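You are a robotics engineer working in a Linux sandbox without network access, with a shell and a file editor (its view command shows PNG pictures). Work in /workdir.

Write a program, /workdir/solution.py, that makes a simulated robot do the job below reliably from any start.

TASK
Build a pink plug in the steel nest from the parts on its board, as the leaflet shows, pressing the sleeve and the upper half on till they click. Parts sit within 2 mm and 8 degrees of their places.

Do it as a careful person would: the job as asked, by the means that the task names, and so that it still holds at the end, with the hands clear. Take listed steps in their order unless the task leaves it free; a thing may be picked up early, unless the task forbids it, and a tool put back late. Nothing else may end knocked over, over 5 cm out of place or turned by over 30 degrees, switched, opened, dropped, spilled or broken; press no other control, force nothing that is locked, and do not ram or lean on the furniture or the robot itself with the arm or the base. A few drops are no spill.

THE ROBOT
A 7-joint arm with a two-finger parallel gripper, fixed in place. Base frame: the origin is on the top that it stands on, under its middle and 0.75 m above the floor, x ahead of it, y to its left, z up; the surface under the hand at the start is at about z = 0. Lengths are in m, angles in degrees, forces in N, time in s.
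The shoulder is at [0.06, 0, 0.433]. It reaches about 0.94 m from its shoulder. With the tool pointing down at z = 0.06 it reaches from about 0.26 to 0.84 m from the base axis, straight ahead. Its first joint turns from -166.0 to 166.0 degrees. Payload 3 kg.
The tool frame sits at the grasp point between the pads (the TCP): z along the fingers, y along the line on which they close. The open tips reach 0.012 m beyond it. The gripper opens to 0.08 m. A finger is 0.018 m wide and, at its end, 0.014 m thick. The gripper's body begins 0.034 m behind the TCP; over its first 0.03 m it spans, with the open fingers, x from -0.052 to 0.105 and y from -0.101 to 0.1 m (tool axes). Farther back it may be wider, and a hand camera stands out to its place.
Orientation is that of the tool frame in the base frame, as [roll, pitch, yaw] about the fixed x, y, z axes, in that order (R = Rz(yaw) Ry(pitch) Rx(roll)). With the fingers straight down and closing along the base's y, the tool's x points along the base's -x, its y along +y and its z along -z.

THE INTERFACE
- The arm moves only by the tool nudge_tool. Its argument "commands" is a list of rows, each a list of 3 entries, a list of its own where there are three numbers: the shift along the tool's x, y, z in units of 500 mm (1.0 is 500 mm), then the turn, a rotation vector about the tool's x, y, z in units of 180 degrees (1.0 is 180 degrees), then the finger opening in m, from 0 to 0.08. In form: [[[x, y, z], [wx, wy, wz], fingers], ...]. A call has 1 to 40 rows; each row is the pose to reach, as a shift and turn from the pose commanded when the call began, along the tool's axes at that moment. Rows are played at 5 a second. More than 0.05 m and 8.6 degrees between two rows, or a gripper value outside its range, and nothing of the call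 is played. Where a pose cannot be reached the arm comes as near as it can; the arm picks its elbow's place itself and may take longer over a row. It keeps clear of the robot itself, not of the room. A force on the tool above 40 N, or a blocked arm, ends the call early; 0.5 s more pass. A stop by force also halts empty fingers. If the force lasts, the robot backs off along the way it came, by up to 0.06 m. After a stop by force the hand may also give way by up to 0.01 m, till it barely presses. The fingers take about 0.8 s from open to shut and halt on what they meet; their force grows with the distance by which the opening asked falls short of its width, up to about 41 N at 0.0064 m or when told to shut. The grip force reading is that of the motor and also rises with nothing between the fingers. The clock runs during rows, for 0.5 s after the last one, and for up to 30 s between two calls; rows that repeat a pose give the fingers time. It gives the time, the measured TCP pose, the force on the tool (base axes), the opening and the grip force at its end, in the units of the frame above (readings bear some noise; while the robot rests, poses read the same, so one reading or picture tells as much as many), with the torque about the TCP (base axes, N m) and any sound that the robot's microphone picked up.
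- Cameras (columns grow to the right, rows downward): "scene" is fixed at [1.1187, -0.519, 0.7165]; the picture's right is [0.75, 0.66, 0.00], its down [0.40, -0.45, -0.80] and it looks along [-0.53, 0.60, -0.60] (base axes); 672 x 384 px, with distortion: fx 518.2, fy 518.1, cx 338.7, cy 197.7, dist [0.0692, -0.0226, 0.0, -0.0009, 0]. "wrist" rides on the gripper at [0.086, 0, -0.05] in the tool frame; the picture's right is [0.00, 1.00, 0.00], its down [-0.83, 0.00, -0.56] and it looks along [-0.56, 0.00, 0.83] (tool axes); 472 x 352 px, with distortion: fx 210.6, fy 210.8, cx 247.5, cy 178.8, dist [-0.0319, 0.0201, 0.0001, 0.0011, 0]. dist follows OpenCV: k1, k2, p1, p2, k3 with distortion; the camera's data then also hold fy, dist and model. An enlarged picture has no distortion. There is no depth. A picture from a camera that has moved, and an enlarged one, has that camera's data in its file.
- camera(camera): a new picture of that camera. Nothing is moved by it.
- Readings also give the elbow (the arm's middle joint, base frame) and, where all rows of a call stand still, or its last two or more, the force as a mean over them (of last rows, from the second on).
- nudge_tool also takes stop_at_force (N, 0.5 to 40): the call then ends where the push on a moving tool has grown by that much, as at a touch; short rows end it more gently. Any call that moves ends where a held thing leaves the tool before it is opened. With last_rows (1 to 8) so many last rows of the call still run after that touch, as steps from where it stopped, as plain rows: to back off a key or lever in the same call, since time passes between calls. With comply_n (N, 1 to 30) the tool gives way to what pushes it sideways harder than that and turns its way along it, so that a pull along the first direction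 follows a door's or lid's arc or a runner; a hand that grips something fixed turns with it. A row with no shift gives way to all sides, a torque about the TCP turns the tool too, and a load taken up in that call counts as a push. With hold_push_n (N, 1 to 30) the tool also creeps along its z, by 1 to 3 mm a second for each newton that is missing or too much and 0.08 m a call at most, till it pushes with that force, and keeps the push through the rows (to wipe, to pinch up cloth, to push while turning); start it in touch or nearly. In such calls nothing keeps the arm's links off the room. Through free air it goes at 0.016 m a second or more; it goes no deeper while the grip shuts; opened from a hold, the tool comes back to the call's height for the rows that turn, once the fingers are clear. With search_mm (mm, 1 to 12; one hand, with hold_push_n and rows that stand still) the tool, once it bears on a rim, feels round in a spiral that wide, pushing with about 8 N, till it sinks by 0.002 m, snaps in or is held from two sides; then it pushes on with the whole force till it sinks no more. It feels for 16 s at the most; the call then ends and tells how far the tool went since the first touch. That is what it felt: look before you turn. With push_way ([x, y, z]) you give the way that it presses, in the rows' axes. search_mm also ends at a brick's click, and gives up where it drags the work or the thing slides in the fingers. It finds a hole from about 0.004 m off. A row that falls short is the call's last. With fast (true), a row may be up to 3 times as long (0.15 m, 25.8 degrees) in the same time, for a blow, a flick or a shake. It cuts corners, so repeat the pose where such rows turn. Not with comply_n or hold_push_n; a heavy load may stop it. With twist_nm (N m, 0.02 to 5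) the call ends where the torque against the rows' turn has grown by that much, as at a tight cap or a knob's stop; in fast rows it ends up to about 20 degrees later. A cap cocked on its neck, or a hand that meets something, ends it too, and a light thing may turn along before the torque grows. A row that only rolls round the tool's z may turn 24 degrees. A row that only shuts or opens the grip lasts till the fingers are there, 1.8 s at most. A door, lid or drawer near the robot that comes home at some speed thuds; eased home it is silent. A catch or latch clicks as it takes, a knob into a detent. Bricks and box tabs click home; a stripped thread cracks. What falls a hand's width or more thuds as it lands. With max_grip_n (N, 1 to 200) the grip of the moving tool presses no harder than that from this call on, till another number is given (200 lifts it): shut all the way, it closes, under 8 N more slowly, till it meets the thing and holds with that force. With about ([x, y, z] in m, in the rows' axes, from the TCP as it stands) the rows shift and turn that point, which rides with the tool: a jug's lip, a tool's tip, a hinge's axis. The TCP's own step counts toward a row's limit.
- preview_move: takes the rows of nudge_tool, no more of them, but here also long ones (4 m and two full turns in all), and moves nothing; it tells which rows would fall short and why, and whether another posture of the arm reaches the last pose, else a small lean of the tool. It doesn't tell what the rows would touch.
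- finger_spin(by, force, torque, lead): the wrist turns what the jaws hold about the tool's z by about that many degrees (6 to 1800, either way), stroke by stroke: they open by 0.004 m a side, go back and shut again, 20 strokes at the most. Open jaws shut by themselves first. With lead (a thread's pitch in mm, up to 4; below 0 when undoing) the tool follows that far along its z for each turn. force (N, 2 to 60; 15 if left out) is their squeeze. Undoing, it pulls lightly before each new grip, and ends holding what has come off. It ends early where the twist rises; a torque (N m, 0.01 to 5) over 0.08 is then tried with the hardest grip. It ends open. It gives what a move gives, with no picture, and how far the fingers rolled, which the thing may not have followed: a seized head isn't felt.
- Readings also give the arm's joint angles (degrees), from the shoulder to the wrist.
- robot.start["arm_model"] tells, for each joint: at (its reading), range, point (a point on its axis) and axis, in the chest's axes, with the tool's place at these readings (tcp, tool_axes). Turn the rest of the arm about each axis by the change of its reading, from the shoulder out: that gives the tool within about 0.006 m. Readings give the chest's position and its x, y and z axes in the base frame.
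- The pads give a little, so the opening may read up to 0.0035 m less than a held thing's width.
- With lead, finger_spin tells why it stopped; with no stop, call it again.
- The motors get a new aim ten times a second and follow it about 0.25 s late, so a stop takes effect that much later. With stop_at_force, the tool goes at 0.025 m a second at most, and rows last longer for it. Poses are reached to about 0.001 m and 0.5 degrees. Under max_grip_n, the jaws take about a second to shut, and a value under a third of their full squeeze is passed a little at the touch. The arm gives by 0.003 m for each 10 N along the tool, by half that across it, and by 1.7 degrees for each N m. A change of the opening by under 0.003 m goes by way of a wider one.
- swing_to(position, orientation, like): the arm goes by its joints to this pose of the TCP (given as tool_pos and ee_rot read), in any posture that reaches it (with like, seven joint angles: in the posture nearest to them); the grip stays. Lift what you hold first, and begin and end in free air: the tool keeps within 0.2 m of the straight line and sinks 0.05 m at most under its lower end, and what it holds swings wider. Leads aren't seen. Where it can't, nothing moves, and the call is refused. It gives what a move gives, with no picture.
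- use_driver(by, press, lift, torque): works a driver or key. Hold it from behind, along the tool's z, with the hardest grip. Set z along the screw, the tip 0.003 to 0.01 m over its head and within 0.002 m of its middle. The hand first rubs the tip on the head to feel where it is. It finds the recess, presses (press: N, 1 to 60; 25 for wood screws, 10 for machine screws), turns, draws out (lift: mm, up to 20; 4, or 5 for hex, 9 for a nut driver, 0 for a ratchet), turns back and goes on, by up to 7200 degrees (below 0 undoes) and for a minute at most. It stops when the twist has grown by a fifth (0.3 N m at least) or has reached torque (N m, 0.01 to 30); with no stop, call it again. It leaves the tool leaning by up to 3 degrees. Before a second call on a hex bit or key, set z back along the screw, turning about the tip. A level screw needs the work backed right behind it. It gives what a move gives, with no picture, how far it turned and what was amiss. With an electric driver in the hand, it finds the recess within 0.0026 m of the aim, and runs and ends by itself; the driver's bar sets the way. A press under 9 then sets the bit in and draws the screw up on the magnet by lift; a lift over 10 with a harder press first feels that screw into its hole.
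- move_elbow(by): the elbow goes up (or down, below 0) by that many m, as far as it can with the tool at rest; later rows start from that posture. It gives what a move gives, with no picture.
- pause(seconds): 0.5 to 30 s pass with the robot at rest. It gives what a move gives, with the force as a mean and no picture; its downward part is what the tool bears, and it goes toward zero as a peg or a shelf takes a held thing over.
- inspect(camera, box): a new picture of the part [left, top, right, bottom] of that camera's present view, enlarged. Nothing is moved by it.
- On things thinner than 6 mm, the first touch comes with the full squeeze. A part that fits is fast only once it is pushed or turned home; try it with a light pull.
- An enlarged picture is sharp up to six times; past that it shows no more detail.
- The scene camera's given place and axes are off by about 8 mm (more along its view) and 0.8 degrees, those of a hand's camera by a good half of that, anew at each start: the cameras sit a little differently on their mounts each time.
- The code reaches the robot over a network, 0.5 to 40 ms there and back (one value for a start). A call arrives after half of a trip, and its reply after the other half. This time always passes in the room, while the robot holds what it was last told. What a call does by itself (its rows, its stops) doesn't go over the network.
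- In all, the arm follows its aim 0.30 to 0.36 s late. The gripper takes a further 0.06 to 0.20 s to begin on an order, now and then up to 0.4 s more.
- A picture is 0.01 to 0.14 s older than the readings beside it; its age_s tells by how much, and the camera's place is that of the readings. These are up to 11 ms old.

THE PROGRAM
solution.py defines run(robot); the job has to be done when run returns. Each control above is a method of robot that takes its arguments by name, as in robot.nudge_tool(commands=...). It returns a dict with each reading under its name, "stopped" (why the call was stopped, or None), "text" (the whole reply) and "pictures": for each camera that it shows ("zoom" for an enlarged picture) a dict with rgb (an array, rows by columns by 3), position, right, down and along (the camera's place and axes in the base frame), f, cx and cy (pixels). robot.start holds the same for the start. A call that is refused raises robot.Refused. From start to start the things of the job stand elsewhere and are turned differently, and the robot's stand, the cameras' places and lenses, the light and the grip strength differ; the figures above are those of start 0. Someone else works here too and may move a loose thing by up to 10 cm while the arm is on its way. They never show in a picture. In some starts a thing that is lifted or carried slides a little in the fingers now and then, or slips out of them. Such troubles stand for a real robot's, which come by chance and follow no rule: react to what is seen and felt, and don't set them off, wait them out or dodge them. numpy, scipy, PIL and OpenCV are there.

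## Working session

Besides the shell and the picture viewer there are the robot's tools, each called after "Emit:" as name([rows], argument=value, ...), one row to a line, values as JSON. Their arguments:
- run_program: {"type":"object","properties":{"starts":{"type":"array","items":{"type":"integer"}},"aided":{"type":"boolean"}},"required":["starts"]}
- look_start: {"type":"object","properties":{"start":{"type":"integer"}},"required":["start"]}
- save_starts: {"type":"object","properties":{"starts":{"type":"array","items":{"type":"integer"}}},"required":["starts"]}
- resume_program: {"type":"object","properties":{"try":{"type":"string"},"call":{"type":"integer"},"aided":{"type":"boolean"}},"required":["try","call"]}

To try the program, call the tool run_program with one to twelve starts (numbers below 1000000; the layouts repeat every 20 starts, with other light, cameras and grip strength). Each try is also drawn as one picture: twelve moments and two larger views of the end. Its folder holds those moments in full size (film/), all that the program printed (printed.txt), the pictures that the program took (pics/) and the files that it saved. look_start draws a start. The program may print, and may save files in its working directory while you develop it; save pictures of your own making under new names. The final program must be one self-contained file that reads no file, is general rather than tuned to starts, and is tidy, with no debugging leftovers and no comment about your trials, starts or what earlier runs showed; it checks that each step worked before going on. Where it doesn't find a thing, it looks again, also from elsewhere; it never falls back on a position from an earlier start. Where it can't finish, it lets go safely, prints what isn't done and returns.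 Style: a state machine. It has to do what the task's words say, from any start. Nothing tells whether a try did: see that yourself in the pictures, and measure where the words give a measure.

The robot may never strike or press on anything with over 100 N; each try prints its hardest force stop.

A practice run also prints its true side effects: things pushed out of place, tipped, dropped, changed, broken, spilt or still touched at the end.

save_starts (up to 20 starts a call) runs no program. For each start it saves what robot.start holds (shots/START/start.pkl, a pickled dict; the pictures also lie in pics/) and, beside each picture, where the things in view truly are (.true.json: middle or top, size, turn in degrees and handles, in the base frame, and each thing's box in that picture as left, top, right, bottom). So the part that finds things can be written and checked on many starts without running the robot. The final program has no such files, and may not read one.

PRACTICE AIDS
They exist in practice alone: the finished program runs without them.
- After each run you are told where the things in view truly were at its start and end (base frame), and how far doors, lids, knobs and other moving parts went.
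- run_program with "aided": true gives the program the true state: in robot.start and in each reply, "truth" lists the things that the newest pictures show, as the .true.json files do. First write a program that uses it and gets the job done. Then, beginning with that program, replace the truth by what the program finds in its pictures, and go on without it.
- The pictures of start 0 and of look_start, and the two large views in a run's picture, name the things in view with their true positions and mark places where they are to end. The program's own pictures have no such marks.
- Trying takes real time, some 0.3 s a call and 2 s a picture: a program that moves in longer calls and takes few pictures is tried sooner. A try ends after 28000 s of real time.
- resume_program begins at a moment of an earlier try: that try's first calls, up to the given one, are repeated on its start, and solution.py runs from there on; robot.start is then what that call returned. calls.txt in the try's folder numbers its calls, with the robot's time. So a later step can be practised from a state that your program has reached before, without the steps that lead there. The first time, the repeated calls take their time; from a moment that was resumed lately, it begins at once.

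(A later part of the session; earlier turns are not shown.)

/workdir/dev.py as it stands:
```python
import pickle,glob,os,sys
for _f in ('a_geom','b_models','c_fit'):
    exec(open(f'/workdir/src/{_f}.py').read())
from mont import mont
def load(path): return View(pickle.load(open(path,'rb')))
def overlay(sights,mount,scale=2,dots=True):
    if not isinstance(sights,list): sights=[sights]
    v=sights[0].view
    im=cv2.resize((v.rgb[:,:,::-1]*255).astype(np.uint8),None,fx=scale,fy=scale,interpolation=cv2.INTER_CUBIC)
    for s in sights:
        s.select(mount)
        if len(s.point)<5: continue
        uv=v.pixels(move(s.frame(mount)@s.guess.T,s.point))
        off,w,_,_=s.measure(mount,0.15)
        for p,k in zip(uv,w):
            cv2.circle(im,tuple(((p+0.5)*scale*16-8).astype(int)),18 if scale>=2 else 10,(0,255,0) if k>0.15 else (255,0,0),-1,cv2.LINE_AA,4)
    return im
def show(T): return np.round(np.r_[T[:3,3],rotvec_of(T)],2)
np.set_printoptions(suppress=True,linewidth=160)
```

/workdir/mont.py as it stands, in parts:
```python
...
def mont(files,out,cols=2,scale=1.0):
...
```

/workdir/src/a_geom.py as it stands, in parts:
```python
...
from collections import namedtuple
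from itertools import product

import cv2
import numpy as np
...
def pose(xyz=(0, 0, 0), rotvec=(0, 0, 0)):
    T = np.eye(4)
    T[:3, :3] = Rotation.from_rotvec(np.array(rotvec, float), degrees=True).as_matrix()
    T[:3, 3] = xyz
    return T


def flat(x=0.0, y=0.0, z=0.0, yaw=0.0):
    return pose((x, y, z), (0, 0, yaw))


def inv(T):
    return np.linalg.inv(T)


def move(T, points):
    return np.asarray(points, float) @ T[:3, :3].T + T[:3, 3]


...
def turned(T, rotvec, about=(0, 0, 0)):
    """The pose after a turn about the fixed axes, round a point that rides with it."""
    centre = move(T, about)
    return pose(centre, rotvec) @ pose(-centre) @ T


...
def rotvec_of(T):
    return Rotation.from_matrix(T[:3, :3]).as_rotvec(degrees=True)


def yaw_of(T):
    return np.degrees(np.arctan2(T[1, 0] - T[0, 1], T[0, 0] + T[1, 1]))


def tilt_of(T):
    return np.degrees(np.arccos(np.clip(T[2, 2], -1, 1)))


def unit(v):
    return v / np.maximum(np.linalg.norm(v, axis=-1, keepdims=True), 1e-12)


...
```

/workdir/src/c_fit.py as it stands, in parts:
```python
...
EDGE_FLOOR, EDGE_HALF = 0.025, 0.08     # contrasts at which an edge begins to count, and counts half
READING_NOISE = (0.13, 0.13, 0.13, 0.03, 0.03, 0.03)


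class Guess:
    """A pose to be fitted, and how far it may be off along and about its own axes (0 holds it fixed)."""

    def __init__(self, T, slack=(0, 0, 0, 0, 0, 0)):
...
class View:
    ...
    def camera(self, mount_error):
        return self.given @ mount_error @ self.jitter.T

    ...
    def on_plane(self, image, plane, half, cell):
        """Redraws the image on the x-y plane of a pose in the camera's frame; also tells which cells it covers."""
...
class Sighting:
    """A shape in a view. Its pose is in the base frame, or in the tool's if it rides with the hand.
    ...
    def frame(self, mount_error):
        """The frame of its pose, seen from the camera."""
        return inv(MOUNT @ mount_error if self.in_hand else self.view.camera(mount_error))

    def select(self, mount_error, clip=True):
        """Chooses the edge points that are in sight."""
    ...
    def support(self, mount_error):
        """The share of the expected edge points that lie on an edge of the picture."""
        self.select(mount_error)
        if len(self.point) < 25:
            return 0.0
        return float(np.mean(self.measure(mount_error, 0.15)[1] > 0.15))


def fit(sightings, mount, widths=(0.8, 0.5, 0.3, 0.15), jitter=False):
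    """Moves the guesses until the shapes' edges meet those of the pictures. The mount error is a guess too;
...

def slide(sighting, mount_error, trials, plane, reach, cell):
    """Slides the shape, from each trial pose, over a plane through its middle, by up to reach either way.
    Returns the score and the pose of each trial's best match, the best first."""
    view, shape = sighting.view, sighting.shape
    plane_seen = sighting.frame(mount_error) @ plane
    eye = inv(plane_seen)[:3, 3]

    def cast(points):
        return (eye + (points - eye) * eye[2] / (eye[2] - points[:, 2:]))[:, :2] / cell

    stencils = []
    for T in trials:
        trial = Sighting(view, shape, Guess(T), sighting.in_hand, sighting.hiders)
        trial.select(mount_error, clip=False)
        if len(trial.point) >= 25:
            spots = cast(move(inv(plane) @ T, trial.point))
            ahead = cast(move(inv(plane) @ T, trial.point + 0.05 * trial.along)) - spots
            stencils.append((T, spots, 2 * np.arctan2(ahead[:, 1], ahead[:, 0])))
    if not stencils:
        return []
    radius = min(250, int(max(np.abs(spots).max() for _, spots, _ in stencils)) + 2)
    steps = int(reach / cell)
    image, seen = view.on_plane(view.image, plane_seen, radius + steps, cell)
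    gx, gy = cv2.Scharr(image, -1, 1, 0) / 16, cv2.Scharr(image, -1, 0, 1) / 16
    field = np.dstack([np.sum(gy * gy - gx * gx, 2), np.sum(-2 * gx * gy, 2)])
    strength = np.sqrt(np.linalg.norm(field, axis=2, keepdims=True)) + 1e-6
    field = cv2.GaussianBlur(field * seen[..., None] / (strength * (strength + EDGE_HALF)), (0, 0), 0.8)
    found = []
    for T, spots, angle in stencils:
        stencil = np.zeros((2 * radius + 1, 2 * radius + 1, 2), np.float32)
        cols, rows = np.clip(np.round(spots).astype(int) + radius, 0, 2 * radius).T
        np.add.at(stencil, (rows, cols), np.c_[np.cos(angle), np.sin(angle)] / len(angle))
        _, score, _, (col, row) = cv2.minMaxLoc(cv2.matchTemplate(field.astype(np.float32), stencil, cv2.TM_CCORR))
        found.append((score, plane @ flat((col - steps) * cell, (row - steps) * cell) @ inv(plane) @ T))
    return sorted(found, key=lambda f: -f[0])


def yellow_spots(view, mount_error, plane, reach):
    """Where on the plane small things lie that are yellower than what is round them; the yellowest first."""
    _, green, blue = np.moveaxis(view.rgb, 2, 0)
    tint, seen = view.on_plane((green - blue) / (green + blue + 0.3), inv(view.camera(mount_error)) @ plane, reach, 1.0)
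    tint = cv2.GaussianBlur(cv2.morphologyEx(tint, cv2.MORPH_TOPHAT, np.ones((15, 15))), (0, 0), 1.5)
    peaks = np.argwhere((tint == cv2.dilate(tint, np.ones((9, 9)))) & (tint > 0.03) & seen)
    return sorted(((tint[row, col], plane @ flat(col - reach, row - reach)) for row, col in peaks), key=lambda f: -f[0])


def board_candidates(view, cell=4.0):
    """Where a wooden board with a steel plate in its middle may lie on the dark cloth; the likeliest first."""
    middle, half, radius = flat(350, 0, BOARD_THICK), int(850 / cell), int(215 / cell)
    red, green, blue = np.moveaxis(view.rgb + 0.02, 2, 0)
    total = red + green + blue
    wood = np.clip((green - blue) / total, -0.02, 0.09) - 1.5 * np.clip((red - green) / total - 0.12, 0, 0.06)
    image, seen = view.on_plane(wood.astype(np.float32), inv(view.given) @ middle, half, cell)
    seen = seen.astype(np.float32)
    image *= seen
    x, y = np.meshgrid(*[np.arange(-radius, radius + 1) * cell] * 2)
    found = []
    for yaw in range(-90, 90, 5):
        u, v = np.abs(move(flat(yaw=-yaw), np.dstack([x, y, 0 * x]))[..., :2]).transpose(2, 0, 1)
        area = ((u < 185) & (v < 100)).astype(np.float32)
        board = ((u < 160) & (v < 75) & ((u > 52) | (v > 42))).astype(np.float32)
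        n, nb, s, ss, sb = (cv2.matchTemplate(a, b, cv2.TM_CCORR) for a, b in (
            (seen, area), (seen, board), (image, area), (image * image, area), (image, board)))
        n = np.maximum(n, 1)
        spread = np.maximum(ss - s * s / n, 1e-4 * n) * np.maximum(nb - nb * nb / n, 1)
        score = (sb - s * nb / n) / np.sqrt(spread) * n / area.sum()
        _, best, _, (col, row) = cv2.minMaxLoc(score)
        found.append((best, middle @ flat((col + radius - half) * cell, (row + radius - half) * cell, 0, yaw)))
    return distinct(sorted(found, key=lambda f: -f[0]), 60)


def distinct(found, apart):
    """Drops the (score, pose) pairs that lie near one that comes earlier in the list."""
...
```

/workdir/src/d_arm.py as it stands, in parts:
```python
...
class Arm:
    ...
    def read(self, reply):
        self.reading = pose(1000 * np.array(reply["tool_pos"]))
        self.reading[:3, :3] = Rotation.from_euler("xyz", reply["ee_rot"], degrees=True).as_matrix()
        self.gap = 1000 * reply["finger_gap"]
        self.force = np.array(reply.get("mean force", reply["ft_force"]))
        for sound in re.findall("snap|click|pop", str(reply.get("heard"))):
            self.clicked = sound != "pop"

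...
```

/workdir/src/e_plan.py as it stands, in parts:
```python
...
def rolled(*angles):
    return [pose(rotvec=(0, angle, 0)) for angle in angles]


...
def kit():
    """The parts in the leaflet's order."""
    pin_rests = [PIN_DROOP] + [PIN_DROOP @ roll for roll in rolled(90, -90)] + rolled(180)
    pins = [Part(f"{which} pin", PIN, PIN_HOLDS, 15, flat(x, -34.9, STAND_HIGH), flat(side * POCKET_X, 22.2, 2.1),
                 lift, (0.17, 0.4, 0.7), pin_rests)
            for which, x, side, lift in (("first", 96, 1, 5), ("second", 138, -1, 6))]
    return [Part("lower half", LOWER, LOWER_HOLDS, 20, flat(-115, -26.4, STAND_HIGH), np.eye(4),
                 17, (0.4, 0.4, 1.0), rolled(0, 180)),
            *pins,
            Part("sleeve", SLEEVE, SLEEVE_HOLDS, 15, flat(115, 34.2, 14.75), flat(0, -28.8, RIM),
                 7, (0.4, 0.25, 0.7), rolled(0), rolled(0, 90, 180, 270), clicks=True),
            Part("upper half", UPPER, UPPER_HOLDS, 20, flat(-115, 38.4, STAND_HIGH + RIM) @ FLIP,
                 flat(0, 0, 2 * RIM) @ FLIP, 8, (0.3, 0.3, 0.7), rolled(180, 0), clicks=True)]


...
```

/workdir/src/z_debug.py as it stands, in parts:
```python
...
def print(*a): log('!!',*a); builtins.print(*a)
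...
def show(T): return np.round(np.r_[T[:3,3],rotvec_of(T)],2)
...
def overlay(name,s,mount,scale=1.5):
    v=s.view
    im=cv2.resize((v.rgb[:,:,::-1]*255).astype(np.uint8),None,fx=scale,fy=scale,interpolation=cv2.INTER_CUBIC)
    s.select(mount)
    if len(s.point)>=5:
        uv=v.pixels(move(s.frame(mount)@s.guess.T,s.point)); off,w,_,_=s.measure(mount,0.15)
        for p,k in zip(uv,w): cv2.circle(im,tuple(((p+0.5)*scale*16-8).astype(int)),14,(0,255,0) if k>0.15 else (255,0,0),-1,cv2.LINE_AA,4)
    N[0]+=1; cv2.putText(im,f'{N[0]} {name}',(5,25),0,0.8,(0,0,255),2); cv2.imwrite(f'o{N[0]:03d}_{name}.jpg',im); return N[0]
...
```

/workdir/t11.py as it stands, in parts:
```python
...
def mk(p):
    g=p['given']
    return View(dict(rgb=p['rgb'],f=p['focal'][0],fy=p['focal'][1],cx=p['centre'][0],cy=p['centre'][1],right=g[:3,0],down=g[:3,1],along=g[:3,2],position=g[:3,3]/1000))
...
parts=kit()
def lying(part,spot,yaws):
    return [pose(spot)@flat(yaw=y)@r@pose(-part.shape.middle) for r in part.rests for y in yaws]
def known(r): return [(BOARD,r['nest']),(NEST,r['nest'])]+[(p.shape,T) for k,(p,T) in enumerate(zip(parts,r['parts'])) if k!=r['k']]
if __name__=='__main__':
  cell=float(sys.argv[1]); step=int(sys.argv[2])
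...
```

View /workdir/v.png

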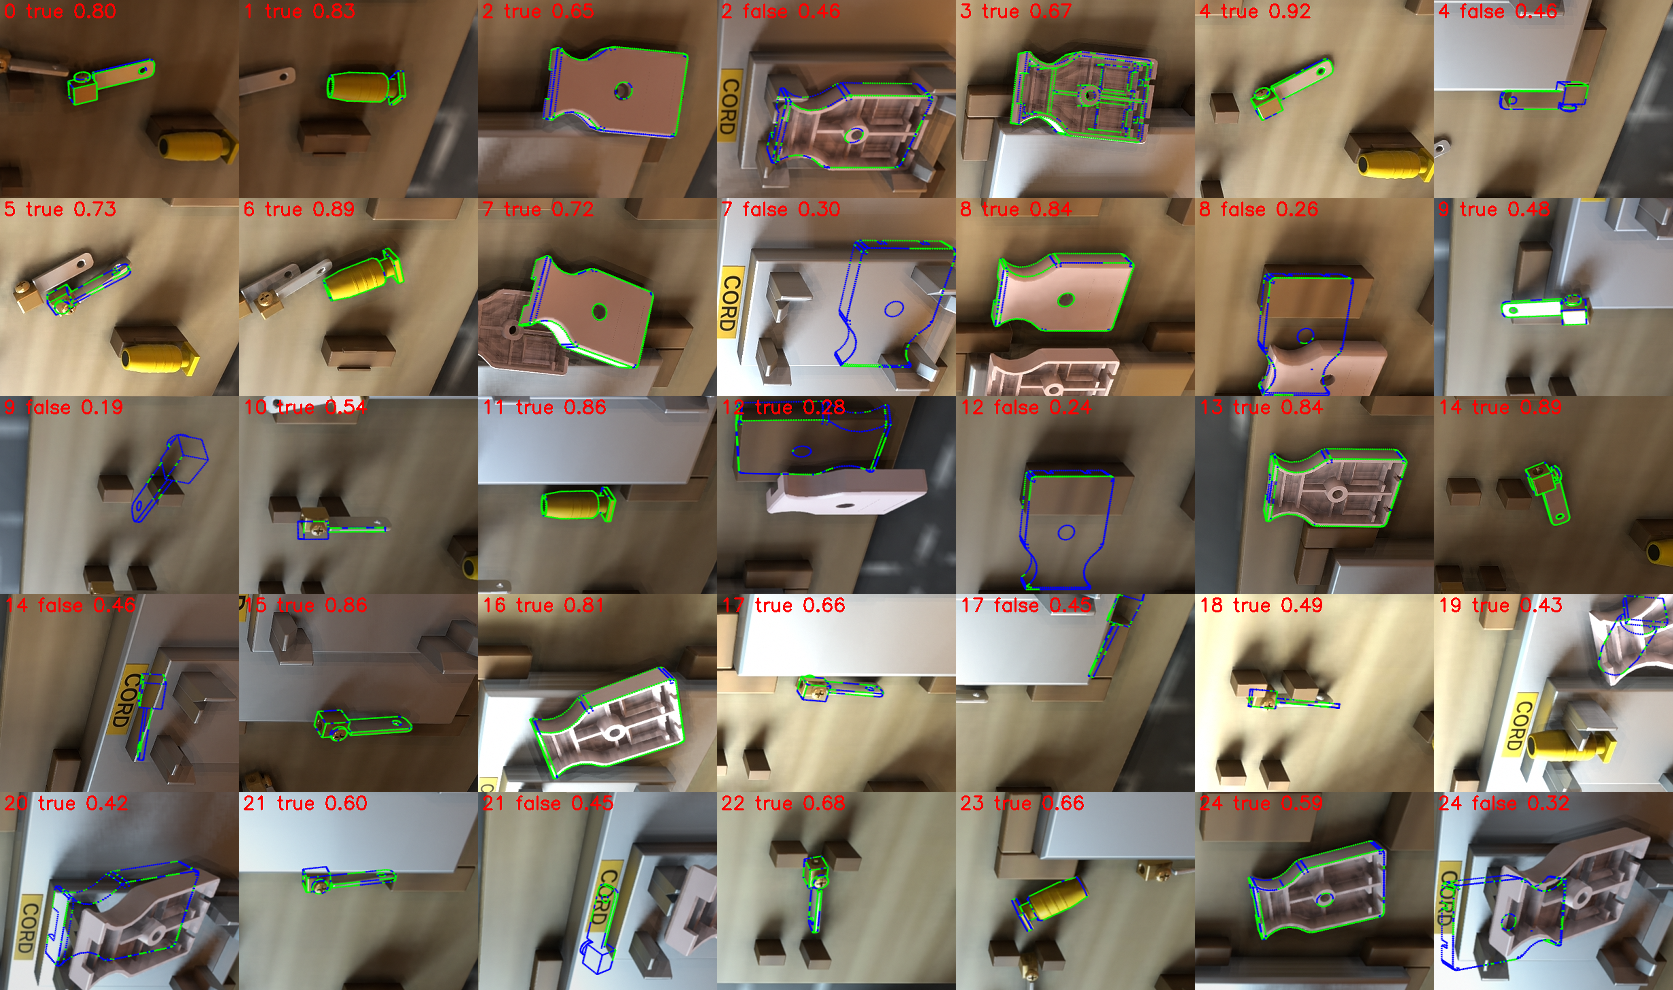

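```bash
cd /workdir && python3 - <<'E'
s=open('src/c_fit.py').read()
a=s.index("def slide("); b=s.index("def yellow_spots")
s=s[:a]+'''def slide(sighting, mount_error, trials, plane, reach, cell):
    """Slides the shape, from each trial pose, over a plane through its middle, by up to reach either way.
    Returns the score and the pose of each trial's best match."""
    view = sighting.view
    plane_seen = sighting.frame(mount_error) @ plane
    eye = inv(plane_seen)[:3, 3]

    def cast(points):
        return (eye + (points - eye) * eye[2] / (eye[2] - points[:, 2:]))[:, :2] / cell

    stencils = []
    for T in trials:
        trial = Sighting(view, sighting.shape, Guess(T), sighting.in_hand, sighting.hiders)
        trial.select(mount_error, clip=False)
        spots = cast(move(inv(plane) @ T, trial.point))
        ahead = cast(move(inv(plane) @ T, trial.point + 0.05 * trial.along)) - spots
        stencils.append((spots, 2 * np.arctan2(ahead[:, 1], ahead[:, 0])))
    radius = min(250, int(max(np.abs(spots).max(initial=0) for spots, _ in stencils)) + 2)
    steps = int(reach / cell)
    image, seen = view.on_plane(view.image, plane_seen, radius + steps, cell)
    gx, gy = cv2.Scharr(image, -1, 1, 0) / 16, cv2.Scharr(image, -1, 0, 1) / 16
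    field = np.dstack([np.sum(gy * gy - gx * gx, 2), np.sum(-2 * gx * gy, 2)])
    strength = np.sqrt(np.linalg.norm(field, axis=2, keepdims=True)) + 1e-6
    field = cv2.GaussianBlur(field * seen[..., None] / (strength * (strength + EDGE_HALF)), (0, 0), 0.8)
    found = []
    for T, (spots, angle) in zip(trials, stencils):
        stencil = np.zeros((2 * radius + 1, 2 * radius + 1, 2), np.float32)
        cols, rows = np.clip(np.round(spots).astype(int) + radius, 0, 2 * radius).T
        np.add.at(stencil, (rows, cols), np.c_[np.cos(angle), np.sin(angle)] / max(len(angle), 50))
        _, score, _, (col, row) = cv2.minMaxLoc(cv2.matchTemplate(field.astype(np.float32), stencil, cv2.TM_CCORR))
        found.append((score, plane @ flat((col - steps) * cell, (row - steps) * cell) @ inv(plane) @ T))
    return found


def slide_together(views, mount_error, shape, trials, reach, cell):
    """Slides the shape in several views, and puts each trial where their lines of sight meet."""
    start = move(trials[0], shape.middle)
    eyes = np.array([view.camera(mount_error)[:3, 3] for view in views]) - start
    slides = [slide(Sighting(view, shape, None), mount_error, trials, pose(start), reach, cell) for view in views]
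    found = []
    for T, matches in zip(trials, zip(*slides)):
        sights = unit(np.array([move(P, shape.middle) for _, P in matches]) - start - eyes)
        across = np.eye(3) - sights[:, :, None] * sights[:, None]
        shift = np.linalg.solve(across.sum(0) + 1e-3 * np.eye(3), np.einsum("vij,vj->i", across, eyes))
        miss = np.linalg.norm(np.einsum("vij,vj->vi", across, shift - eyes))
        found.append((sum(score for score, _ in matches) - 0.03 * miss, pose(shift) @ T))
    return found


def identify(views, mount_error, shape, trials, hiders):
    """The pose, near one of the trials, that explains the views best, and its support. What the hiders cover
    counts half as missing, so that a known thing is not taken for the shape."""
    found = []
    for T in best_of(slide_together(views, mount_error, shape, trials, 20, 0.6), 6, angle=40):
        leans = [turned(T, (x, y, 0), shape.middle) for x, y in product(range(-30, 31, 15), repeat=2)]
        for start in (T, best_of(slide_together(views, mount_error, shape, leans, 4, 0.4))[0]):
            guess = Guess(start, (4, 4, 4, 15, 15, 15))
            whole = [Sighting(view, shape, guess) for view in views]
            fit(whole, Guess(mount_error), (1.5, 0.8, 0.5, 0.3, 0.15))
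            shown = [Sighting(view, shape, guess, hiders=hiders) for view in views]
            hits = sum(s.support(mount_error) * len(s.point) for s in shown)
            count = max(1, sum(len(s.point) for s in whole + shown) / 2)
            found.append((hits - 0.4 * count, guess.T, hits / count))
    return max(found, key=lambda f: f[0])[1:]


'''+s[b:]
s=s.replace('''    """Where on the plane small things lie that are yellower than what is round them; the yellowest first."""''','''    """Where on the plane small things lie that are yellower than what is round them, and by how much."""''')
s=s.replace('''(tint > 0.03) & seen)
    return sorted(((tint[row, col], plane @ flat(col - reach, row - reach)) for row, col in peaks), key=lambda f: -f[0])''','''(tint > 0.07) & seen)
    return [(tint[row, col], plane @ flat(col - reach, row - reach)) for row, col in peaks]''')
s=s.replace('''on the dark cloth; the likeliest first."""''','''on the dark cloth, with scores."""''')
a=s.index("    return distinct(sorted(")
s=s[:a]+'''    return found


def best_of(found, count=1, distance=np.inf, angle=np.inf):
    """The best poses of (score, pose) pairs, leaving out those within the distance and the angle of a better one."""
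    kept = []
    for _, T in sorted(found, key=lambda f: -f[0]):
        steps = [inv(other) @ T for other in kept]
        if len(kept) < count and all(np.linalg.norm(s[:3, 3]) > distance or angle_of(s) > angle for s in steps):
            kept.append(T)
    return kept
'''
open('src/c_fit.py','w').write(s)
s=open('src/a_geom.py').read()
s=s.replace('''def yaw_of(''','''def angle_of(T):
    return np.linalg.norm(rotvec_of(T))


def yaw_of(''')
open('src/a_geom.py','w').write(s)
E
cat > t16.py <<'E'
from t11 import *
from multiprocessing import Pool
cv2.setNumThreads(1)
recs=[]
for d in sorted(glob.glob('runs/020_start*/drops.pkl')):
    for r in pickle.load(open(d,'rb')): r['s']=d.split('start')[1].split('/')[0]; recs.append(r)
def job(a):
    n,kind=a; r=recs[n]
    part=parts[r['k']]; c=1000*np.array(r['truth']['centre'])
    spot,vs=r[kind]; vs=[mk(v) for v in vs]; t0=time.time(); res=[]
    for h in (6,18,30):
        sp=np.r_[spot[:2],r['nest'][2,3]+h]
        T,s=identify(vs,r['M'],part.shape,lying(part,sp,range(0,360,10)),known(r)[:2]); res.append((s,T))
        if s>0.7: break
    s,T=max(res,key=lambda f:f[0])
    line=f"{n} s{r['s']} k{r['k']} {kind:5} t{r['truth']['tilt']:3d} | {np.round([x[0] for x in res],2)} tilt {tilt_of(T@inv(part.home)):4.0f} d {np.round(move(T,part.shape.middle)-c,0)} {time.time()-t0:.0f}s"
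    im=overlay(Sighting(vs[1],part.shape,Guess(T)),r['M'],1); cv2.putText(im,f'{n} {kind} {s:.2f}',(65,55),0,0.9,(0,0,255),2)
    return line,im[30:-30,60:-60]
if __name__=='__main__':
  todo=[(n,k) for n,r in enumerate(recs) for k in ('true','false') if k in r and (len(sys.argv)<2 or (str(n) in sys.argv[1:] and k=='true'))]
  out=Pool(2).map(job,todo,1)
  for l,_ in out: print(l)
  mont([i for _,i in out],'v.png',7,0.68)
E
OMP_NUM_THREADS=1 OPENBLAS_NUM_THREADS=1 python3 t16.py
```

```text
0 s12 k2 true  t 90 | [0.78] tilt   90 d [-1.  0. -0.] 2s
1 s12 k3 true  t 41 | [0.81] tilt   42 d [-1.  0. -0.] 2s
2 s12 k4 true  t 27 | [0.64 0.64 0.11] tilt   28 d [-0. -0. -1.] 18s
2 s12 k4 false t 27 | [0.44 0.57 0.55] tilt  180 d [66. 28. 15.] 18s
3 s16 k0 true  t 30 | [0.86] tilt   31 d [-0. -1. -0.] 7s
4 s16 k1 true  t 90 | [0.89] tilt   89 d [-0. -0. -0.] 2s
4 s16 k1 false t 90 | [0.36 0.32 0.33] tilt   12 d [-48.  57.   2.] 6s
5 s16 k2 true  t  7 | [0.79] tilt   10 d [ 0. -0. -1.] 2s
6 s16 k3 true  t  2 | [0.89] tilt    2 d [ 0. -1. -0.] 1s
7 s16 k4 true  t 40 | [0.72] tilt   41 d [ 0. -1. -0.] 6s
7 s16 k4 false t 40 | [0.   0.05 0.07] tilt    4 d [76. -6.  6.] 18s
8 s17 k4 true  t  0 | [0.79] tilt    0 d [ 1. -0. -0.] 6s
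8 s17 k4 false t  0 | [0.2  0.16 0.22] tilt   20 d [-36. -18.  25.] 18s
9 s18 k1 true  t 90 | [0.53 0.46 0.22] tilt   96 d [ 0. -0. -0.] 7s
9 s18 k1 false t 90 | [0.27 0.17 0.17] tilt  160 d [45.  6. -8.] 7s
10 s18 k2 true  t  0 | [0.81] tilt    1 d [ 0. -0. -1.] 2s
11 s18 k3 true  t  2 | [0.84] tilt    1 d [ 1.  0. -1.] 1s
12 s18 k4 true  t 42 | [0.19 0.25 0.27] tilt  143 d [7. 1. 3.] 18s
12 s18 k4 false t 42 | [0.19 0.12 0.  ] tilt   18 d [-11. -81.  -2.] 18s
13 s2 k0 true  t  0 | [0.82] tilt    0 d [ 1. -0.  0.] 8s
14 s2 k1 true  t 90 | [0.88] tilt   88 d [ 1. -1.  0.] 2s
14 s2 k1 false t 90 | [0.44 0.45 0.46] tilt  142 d [-98. -25.  16.] 7s
15 s2 k2 true  t  7 | [0.85] tilt    6 d [ 0. -0. -0.] 2s
16 s3 k0 true  t  0 | [0.8] tilt    0 d [ 1.  0. -0.] 8s
17 s3 k1 true  t  7 | [0.71] tilt    6 d [ 1. -0. -1.] 2s
17 s3 k1 false t  7 | [0.22 0.37 0.38] tilt  178 d [ 9. 24. 20.] 7s
18 s3 k2 true  t  7 | [0.69 0.28 0.12] tilt    6 d [ 1. -0. -1.] 6s
19 s3 k3 true  t 90 | [0.38 0.83] tilt    0 d [ 1. -0. -0.] 3s
20 s6 k0 true  t 27 | [0.51 0.59 0.58] tilt  152 d [-1.  0.  1.] 23s
21 s6 k1 true  t  3 | [0.63 0.48 0.41] tilt    2 d [ 0. -1.  1.] 6s
21 s6 k1 false t  3 | [0.46 0.45 0.46] tilt  115 d [-57. -49.  18.] 7s
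22 s6 k2 true  t  7 | [0.69 0.58 0.45] tilt    8 d [ 0. -0. -1.] 7s
23 s6 k3 true  t 96 | [0.66 0.66 0.53] tilt    7 d [-0. -1. -0.] 5s
24 s6 k4 true  t180 | [0.58 0.58 0.58] tilt  179 d [ 0. -1. -0.] 18s
24 s6 k4 false t180 | [0.26 0.41 0.56] tilt  153 d [ 70. -11.  30.] 18s
```

```bash
cd /workdir && sed -i 's/17, (0.4, 0.4, 1.0), rolled(0, 180))/17, (0.4, 0.4, 1.0), rolled(0, 35, -35, 180))/; s/rolled(180, 0), clicks=True/rolled(180, 145, -145, 0), clicks=True/' src/e_plan.py && OMP_NUM_THREADS=1 OPENBLAS_NUM_THREADS=1 python3 t16.py 2 3 7 8 12 13 16 20 24
```

```text
2 s12 k4 true  t 27 | [0.54 0.55 0.11] tilt   36 d [-1. -0. -0.] 22s
3 s16 k0 true  t 30 | [0.86] tilt   31 d [-0. -1. -0.] 10s
7 s16 k4 true  t 40 | [0.72] tilt   41 d [ 0. -1. -0.] 7s
8 s17 k4 true  t  0 | [0.79] tilt    0 d [ 1. -0. -0.] 7s
12 s18 k4 true  t 42 | [0.82] tilt   42 d [1. 0. 0.] 7s
13 s2 k0 true  t  0 | [0.82] tilt    0 d [ 1. -0.  0.] 9s
16 s3 k0 true  t  0 | [0.8] tilt    0 d [ 1.  0. -0.] 10s
20 s6 k0 true  t 27 | [0.51 0.59 0.58] tilt  152 d [-1.  0.  1.] 28s
24 s6 k4 true  t180 | [0.58 0.58 0.58] tilt  179 d [ 0. -1. -0.] 22s
```

```bash
cd /workdir && python3 - <<'E'
s=open('src/c_fit.py').read()
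a=s.index("def identify("); b=s.index("def yellow_spots")
s=s[:a]+'''def identify(views, mount_error, shape, trials, hiders):
    """The pose, near one of the trials, that explains the views best, and its support. What the hiders cover
    counts half as missing, so that a known thing is not taken for the shape."""
    def fitted(T):
        guess = Guess(T, (4, 4, 4, 15, 15, 15))
        whole = [Sighting(view, shape, guess) for view in views]
        fit(whole, Guess(mount_error), (1.5, 0.8, 0.5, 0.3, 0.15))
        shown = [Sighting(view, shape, guess, hiders=hiders) for view in views]
        hits = sum(s.support(mount_error) * len(s.point) for s in shown)
        count = max(1, sum(len(s.point) for s in whole + shown) / 2)
        return hits - 0.3 * count, guess.T, hits / count

    def leaning(T, step):
        leans = [turned(T, (step * x, step * y, 0), shape.middle) for x, y in product(range(-2, 3), repeat=2)]
        return best_of(slide_together(views, mount_error, shape, leans, 4, 0.4), 2)

    seeds = best_of(slide_together(views, mount_error, shape, trials, 20, 0.6), 6, angle=40)
    found = [fitted(T) for seed in seeds for T in (seed, leaning(seed, 15)[0])]
    found += [fitted(T) for T in leaning(max(found, key=lambda f: f[0])[1], 5)]
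    return max(found, key=lambda f: f[0])[1:]


'''+s[b:]
s=s.replace('''def best_of(found, count=1, distance=np.inf, angle=np.inf):
    """The best poses of (score, pose) pairs, leaving out those within the distance and the angle of a better one."""''','''def best_of(found, count=1, distance=np.inf, angle=0.0):
    """The best poses of (score, pose) pairs, leaving out those within the distance and the angle of a better one."""''')
open('src/c_fit.py','w').write(s)
E
OMP_NUM_THREADS=1 OPENBLAS_NUM_THREADS=1 python3 t16.py
```

```text
0 s12 k2 true  t 90 | [0.78] tilt   90 d [-1.  0. -0.] 3s
1 s12 k3 true  t 41 | [0.85] tilt   41 d [-1.  0. -0.] 2s
2 s12 k4 true  t 27 | [0.64 0.64 0.19] tilt   28 d [-0. -0. -1.] 25s
2 s12 k4 false t 27 | [0.56 0.58 0.56] tilt  180 d [66. 28. 15.] 25s
3 s16 k0 true  t 30 | [0.86] tilt   31 d [-0. -1. -0.] 11s
4 s16 k1 true  t 90 | [0.89] tilt   89 d [-0. -0. -0.] 2s
4 s16 k1 false t 90 | [0.36 0.33 0.33] tilt   13 d [-48.  57.   2.] 7s
5 s16 k2 true  t  7 | [0.79] tilt   10 d [ 0. -0. -1.] 2s
6 s16 k3 true  t  2 | [0.89] tilt    2 d [ 0. -1. -0.] 2s
7 s16 k4 true  t 40 | [0.72] tilt   41 d [ 0. -1. -0.] 8s
7 s16 k4 false t 40 | [0.05 0.05 0.19] tilt   35 d [72.  8. 10.] 25s
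8 s17 k4 true  t  0 | [0.79] tilt    0 d [ 1. -0. -0.] 8s
8 s17 k4 false t  0 | [0.26 0.22 0.23] tilt   52 d [-37. -16.  10.] 24s
9 s18 k1 true  t 90 | [0.53 0.5  0.23] tilt   96 d [ 0. -0. -0.] 8s
9 s18 k1 false t 90 | [0.28 0.17 0.22] tilt  161 d [44.  6. -8.] 8s
10 s18 k2 true  t  0 | [0.81] tilt    1 d [ 0. -0. -1.] 2s
11 s18 k3 true  t  2 | [0.84] tilt    2 d [ 1.  0. -1.] 2s
12 s18 k4 true  t 42 | [0.82] tilt   42 d [1. 0. 0.] 8s
12 s18 k4 false t 42 | [0.19 0.15 0.05] tilt   18 d [-11. -81.  -2.] 24s
13 s2 k0 true  t  0 | [0.82] tilt    0 d [ 1. -0.  0.] 10s
14 s2 k1 true  t 90 | [0.88] tilt   89 d [ 1. -1.  0.] 2s
14 s2 k1 false t 90 | [0.44 0.47 0.46] tilt  114 d [-101.  -26.   24.] 7s
15 s2 k2 true  t  7 | [0.85] tilt    6 d [ 0. -0. -0.] 2s
16 s3 k0 true  t  0 | [0.8] tilt    0 d [ 1.  0. -0.] 11s
17 s3 k1 true  t  7 | [0.74] tilt    8 d [ 1. -0. -1.] 3s
17 s3 k1 false t  7 | [0.22 0.37 0.38] tilt  178 d [ 9. 24. 20.] 7s
18 s3 k2 true  t  7 | [0.69 0.31 0.19] tilt    6 d [ 1. -0. -1.] 7s
19 s3 k3 true  t 90 | [0.39 0.84] tilt    0 d [ 1. -0. -0.] 4s
20 s6 k0 true  t 27 | [0.6  0.6  0.58] tilt  152 d [-1.  0.  1.] 32s
21 s6 k1 true  t  3 | [0.63 0.58 0.41] tilt    2 d [ 0. -1.  1.] 7s
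21 s6 k1 false t  3 | [0.47 0.45 0.46] tilt  125 d [-53. -50.  15.] 8s
22 s6 k2 true  t  7 | [0.69 0.61 0.48] tilt    8 d [ 0. -0. -1.] 7s
23 s6 k3 true  t 96 | [0.66 0.66 0.66] tilt    7 d [-0. -1. -0.] 5s
24 s6 k4 true  t180 | [0.59 0.59 0.59] tilt  179 d [ 0. -1. -0.] 24s
24 s6 k4 false t180 | [0.39 0.42 0.59] tilt  154 d [ 70. -11.  31.] 24s
```

```bash
cd /workdir && cat > t17.py <<'E'
from t16 import *
r=recs[20]; part=parts[0]; spot,vs=r['true']; vs=[mk(v) for v in vs]
ims=[]
for rests in (rolled(0,35,-35),rolled(180)):
    part.rests=rests
    T,s=identify(vs,r['M'],part.shape,lying(part,np.r_[spot[:2],r['nest'][2,3]+30],range(0,360,10)),known(r)[:2])
    ss=[Sighting(v,part.shape,Guess(T)) for v in vs]
    print(s,show(T),[(round(x.support(r['M']),2),len(x.point)) for x in ss])
    ims+=[overlay(x,r['M'],1.2) for x in ss]
mont(ims,'v.png',3,1)
E
python3 t17.py
```

```text
0.577062490938089 [444.33  57.94  40.63 -26.47   0.26   0.14] [(0.55, 1186), (0.77, 1144), (0.41, 1125)]
0.5992961287078934 [ 444.64   61.9    48.39   -1.29 -171.5    42.77] [(0.58, 659), (0.58, 626), (0.64, 707)]
```

View /workdir/v.png

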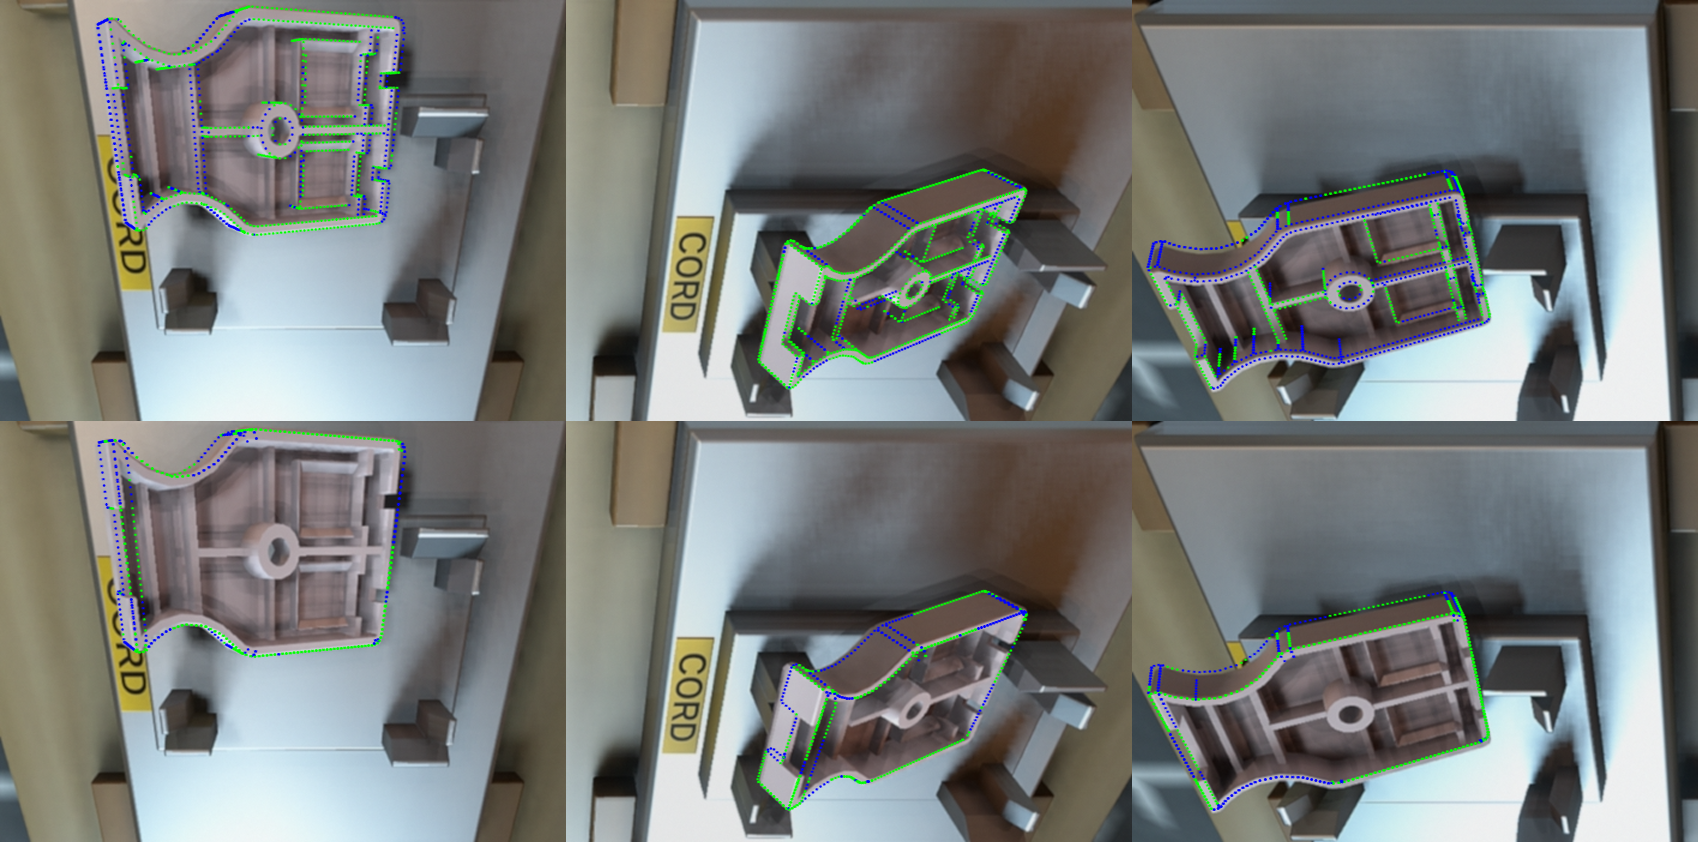

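```bash
cd /workdir && python3 - <<'E'
s=open('src/c_fit.py').read()
a=s.index("def identify("); b=s.index("def yellow_spots")
s=s[:a]+'''def identify(views, mount_error, shape, rests, spot, hiders):
    """The pose in which the shape, lying near the spot, explains the views best, and its support.
    What the hiders cover counts half as missing, so that a known thing is not taken for the shape."""
    def fitted(T):
        guess = Guess(T, (4, 4, 4, 15, 15, 15))
        whole = [Sighting(view, shape, guess) for view in views]
        fit(whole, Guess(mount_error), (1.5, 0.8, 0.5, 0.3, 0.15), jitter=True)
        shown = [Sighting(view, shape, guess, hiders=hiders) for view in views]
        hits = sum(s.support(mount_error) * len(s.point) for s in shown)
        count = max(1, sum(len(s.point) for s in whole + shown) / 2)
        return Match(hits - 0.35 * count, guess.T, hits / count)

    def leaning(T, step):
        leans = [turned(T, (step * x, step * y, 0), shape.middle) for x, y in product(range(-2, 3), repeat=2)]
        return best_of(slide_together(views, mount_error, shape, leans, 4, 0.4), 2)

    best = Match(-np.inf, None, 0)
    for height in (0, 12, 24):
        trials = [flat(*spot + (0, 0, height), yaw) @ rest @ pose(-shape.middle)
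                  for rest in rests for yaw in range(0, 360, 10)]
        seeds = best_of(slide_together(views, mount_error, shape, trials, 20, 0.6), 6, angle=40)
        best = max([best] + [fitted(T) for seed in seeds for T in (seed, leaning(seed, 15)[0])], key=score_of)
        best = max([best] + [fitted(T) for T in leaning(best.T, 5)], key=score_of)
        if best.support > SURE:
            break
    return best


'''+s[b:]
s=s.replace('''READING_NOISE = (0.13, 0.13, 0.13, 0.03, 0.03, 0.03)
''','''READING_NOISE = (0.13, 0.13, 0.13, 0.03, 0.03, 0.03)
SEEN, SURE = 0.55, 0.7                  # shares of its edges that a thing must show

Match = namedtuple("Match", "score T support")
score_of = itemgetter(0)
''')
s=s.replace("sorted(found, key=lambda f: -f[0])","sorted(found, key=score_of, reverse=True)")
s=s.replace('''    """The pose in which the shape, lying near the spot, explains the views best, and its support.''','''    """The match in which the shape, lying near the spot, explains the views best.''')
open('src/c_fit.py','w').write(s)
s=open('src/a_geom.py').read()
s=s.replace("from itertools import product\n","from itertools import product\nfrom operator import itemgetter\n")
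open('src/a_geom.py','w').write(s)
s=open('t16.py').read()
a=s.index("    for h in (6,18,30)"); b=s.index("    line=f")
s=s[:a]+"    _,T,s=identify(vs,r['M'],part.shape,part.rests,np.r_[spot[:2],r['nest'][2,3]+6],known(r)[:2]); res=[(s,T)]\n"+s[b:]
open('t16.py','w').write(s)
E
OMP_NUM_THREADS=1 OPENBLAS_NUM_THREADS=1 python3 t16.py
```

```text
0 s12 k2 true  t 90 | [0.86] tilt   89 d [-1.  0. -1.] 3s
1 s12 k3 true  t 41 | [0.95] tilt   42 d [-1.  0. -0.] 2s
2 s12 k4 true  t 27 | [0.78] tilt   28 d [-0. -1. -0.] 8s
2 s12 k4 false t 27 | [0.7] tilt  180 d [65. 28. 15.] 25s
3 s16 k0 true  t 30 | [0.88] tilt   31 d [-0. -1. -0.] 11s
4 s16 k1 true  t 90 | [0.9] tilt   89 d [-0. -0. -0.] 2s
4 s16 k1 false t 90 | [0.39] tilt   13 d [-48.  57.   3.] 7s
5 s16 k2 true  t  7 | [0.79] tilt   10 d [ 0. -0. -1.] 2s
6 s16 k3 true  t  2 | [0.89] tilt    2 d [ 0. -1. -0.] 2s
7 s16 k4 true  t 40 | [0.74] tilt   41 d [ 0. -1.  0.] 8s
7 s16 k4 false t 40 | [0.22] tilt   25 d [71.  3. 14.] 24s
8 s17 k4 true  t  0 | [0.81] tilt    0 d [ 1. -0.  0.] 8s
8 s17 k4 false t  0 | [0.21] tilt    1 d [-28. -12.  -2.] 24s
9 s18 k1 true  t 90 | [0.53] tilt   96 d [ 1. -0. -0.] 7s
9 s18 k1 false t 90 | [0.29] tilt  161 d [45.  6. -8.] 8s
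10 s18 k2 true  t  0 | [0.82] tilt    1 d [ 0. -0. -1.] 3s
11 s18 k3 true  t  2 | [0.88] tilt    1 d [ 1.  0. -1.] 2s
12 s18 k4 true  t 42 | [0.84] tilt   42 d [1. 0. 0.] 8s
12 s18 k4 false t 42 | [0.19] tilt   18 d [-11. -81.  -2.] 25s
13 s2 k0 true  t  0 | [0.83] tilt    0 d [ 1. -0.  0.] 11s
14 s2 k1 true  t 90 | [0.87] tilt   88 d [ 1. -1.  0.] 3s
14 s2 k1 false t 90 | [0.47] tilt  174 d [-101.  -21.   26.] 8s
15 s2 k2 true  t  7 | [0.87] tilt    7 d [ 0. -0. -0.] 3s
16 s3 k0 true  t  0 | [0.81] tilt    0 d [ 1.  0. -0.] 11s
17 s3 k1 true  t  7 | [0.79] tilt    7 d [ 1. -0. -1.] 3s
17 s3 k1 false t  7 | [0.4] tilt  167 d [ 8. 25. 20.] 8s
18 s3 k2 true  t  7 | [0.73] tilt    6 d [ 1. -0. -1.] 3s
19 s3 k3 true  t 90 | [0.83] tilt    1 d [ 1. -0. -0.] 4s
20 s6 k0 true  t 27 | [0.73] tilt  152 d [-0.  0.  1.] 21s
21 s6 k1 true  t  3 | [0.71] tilt    4 d [ 0. -1. -0.] 2s
21 s6 k1 false t  3 | [0.49] tilt  116 d [-53. -50.  15.] 8s
22 s6 k2 true  t  7 | [0.79] tilt    8 d [ 0. -1. -1.] 3s
23 s6 k3 true  t 96 | [0.88] tilt    6 d [-0. -1. -0.] 2s
24 s6 k4 true  t180 | [0.77] tilt  180 d [ 0. -1.  0.] 8s
24 s6 k4 false t180 | [0.8] tilt  154 d [ 70. -11.  31.] 26s
```

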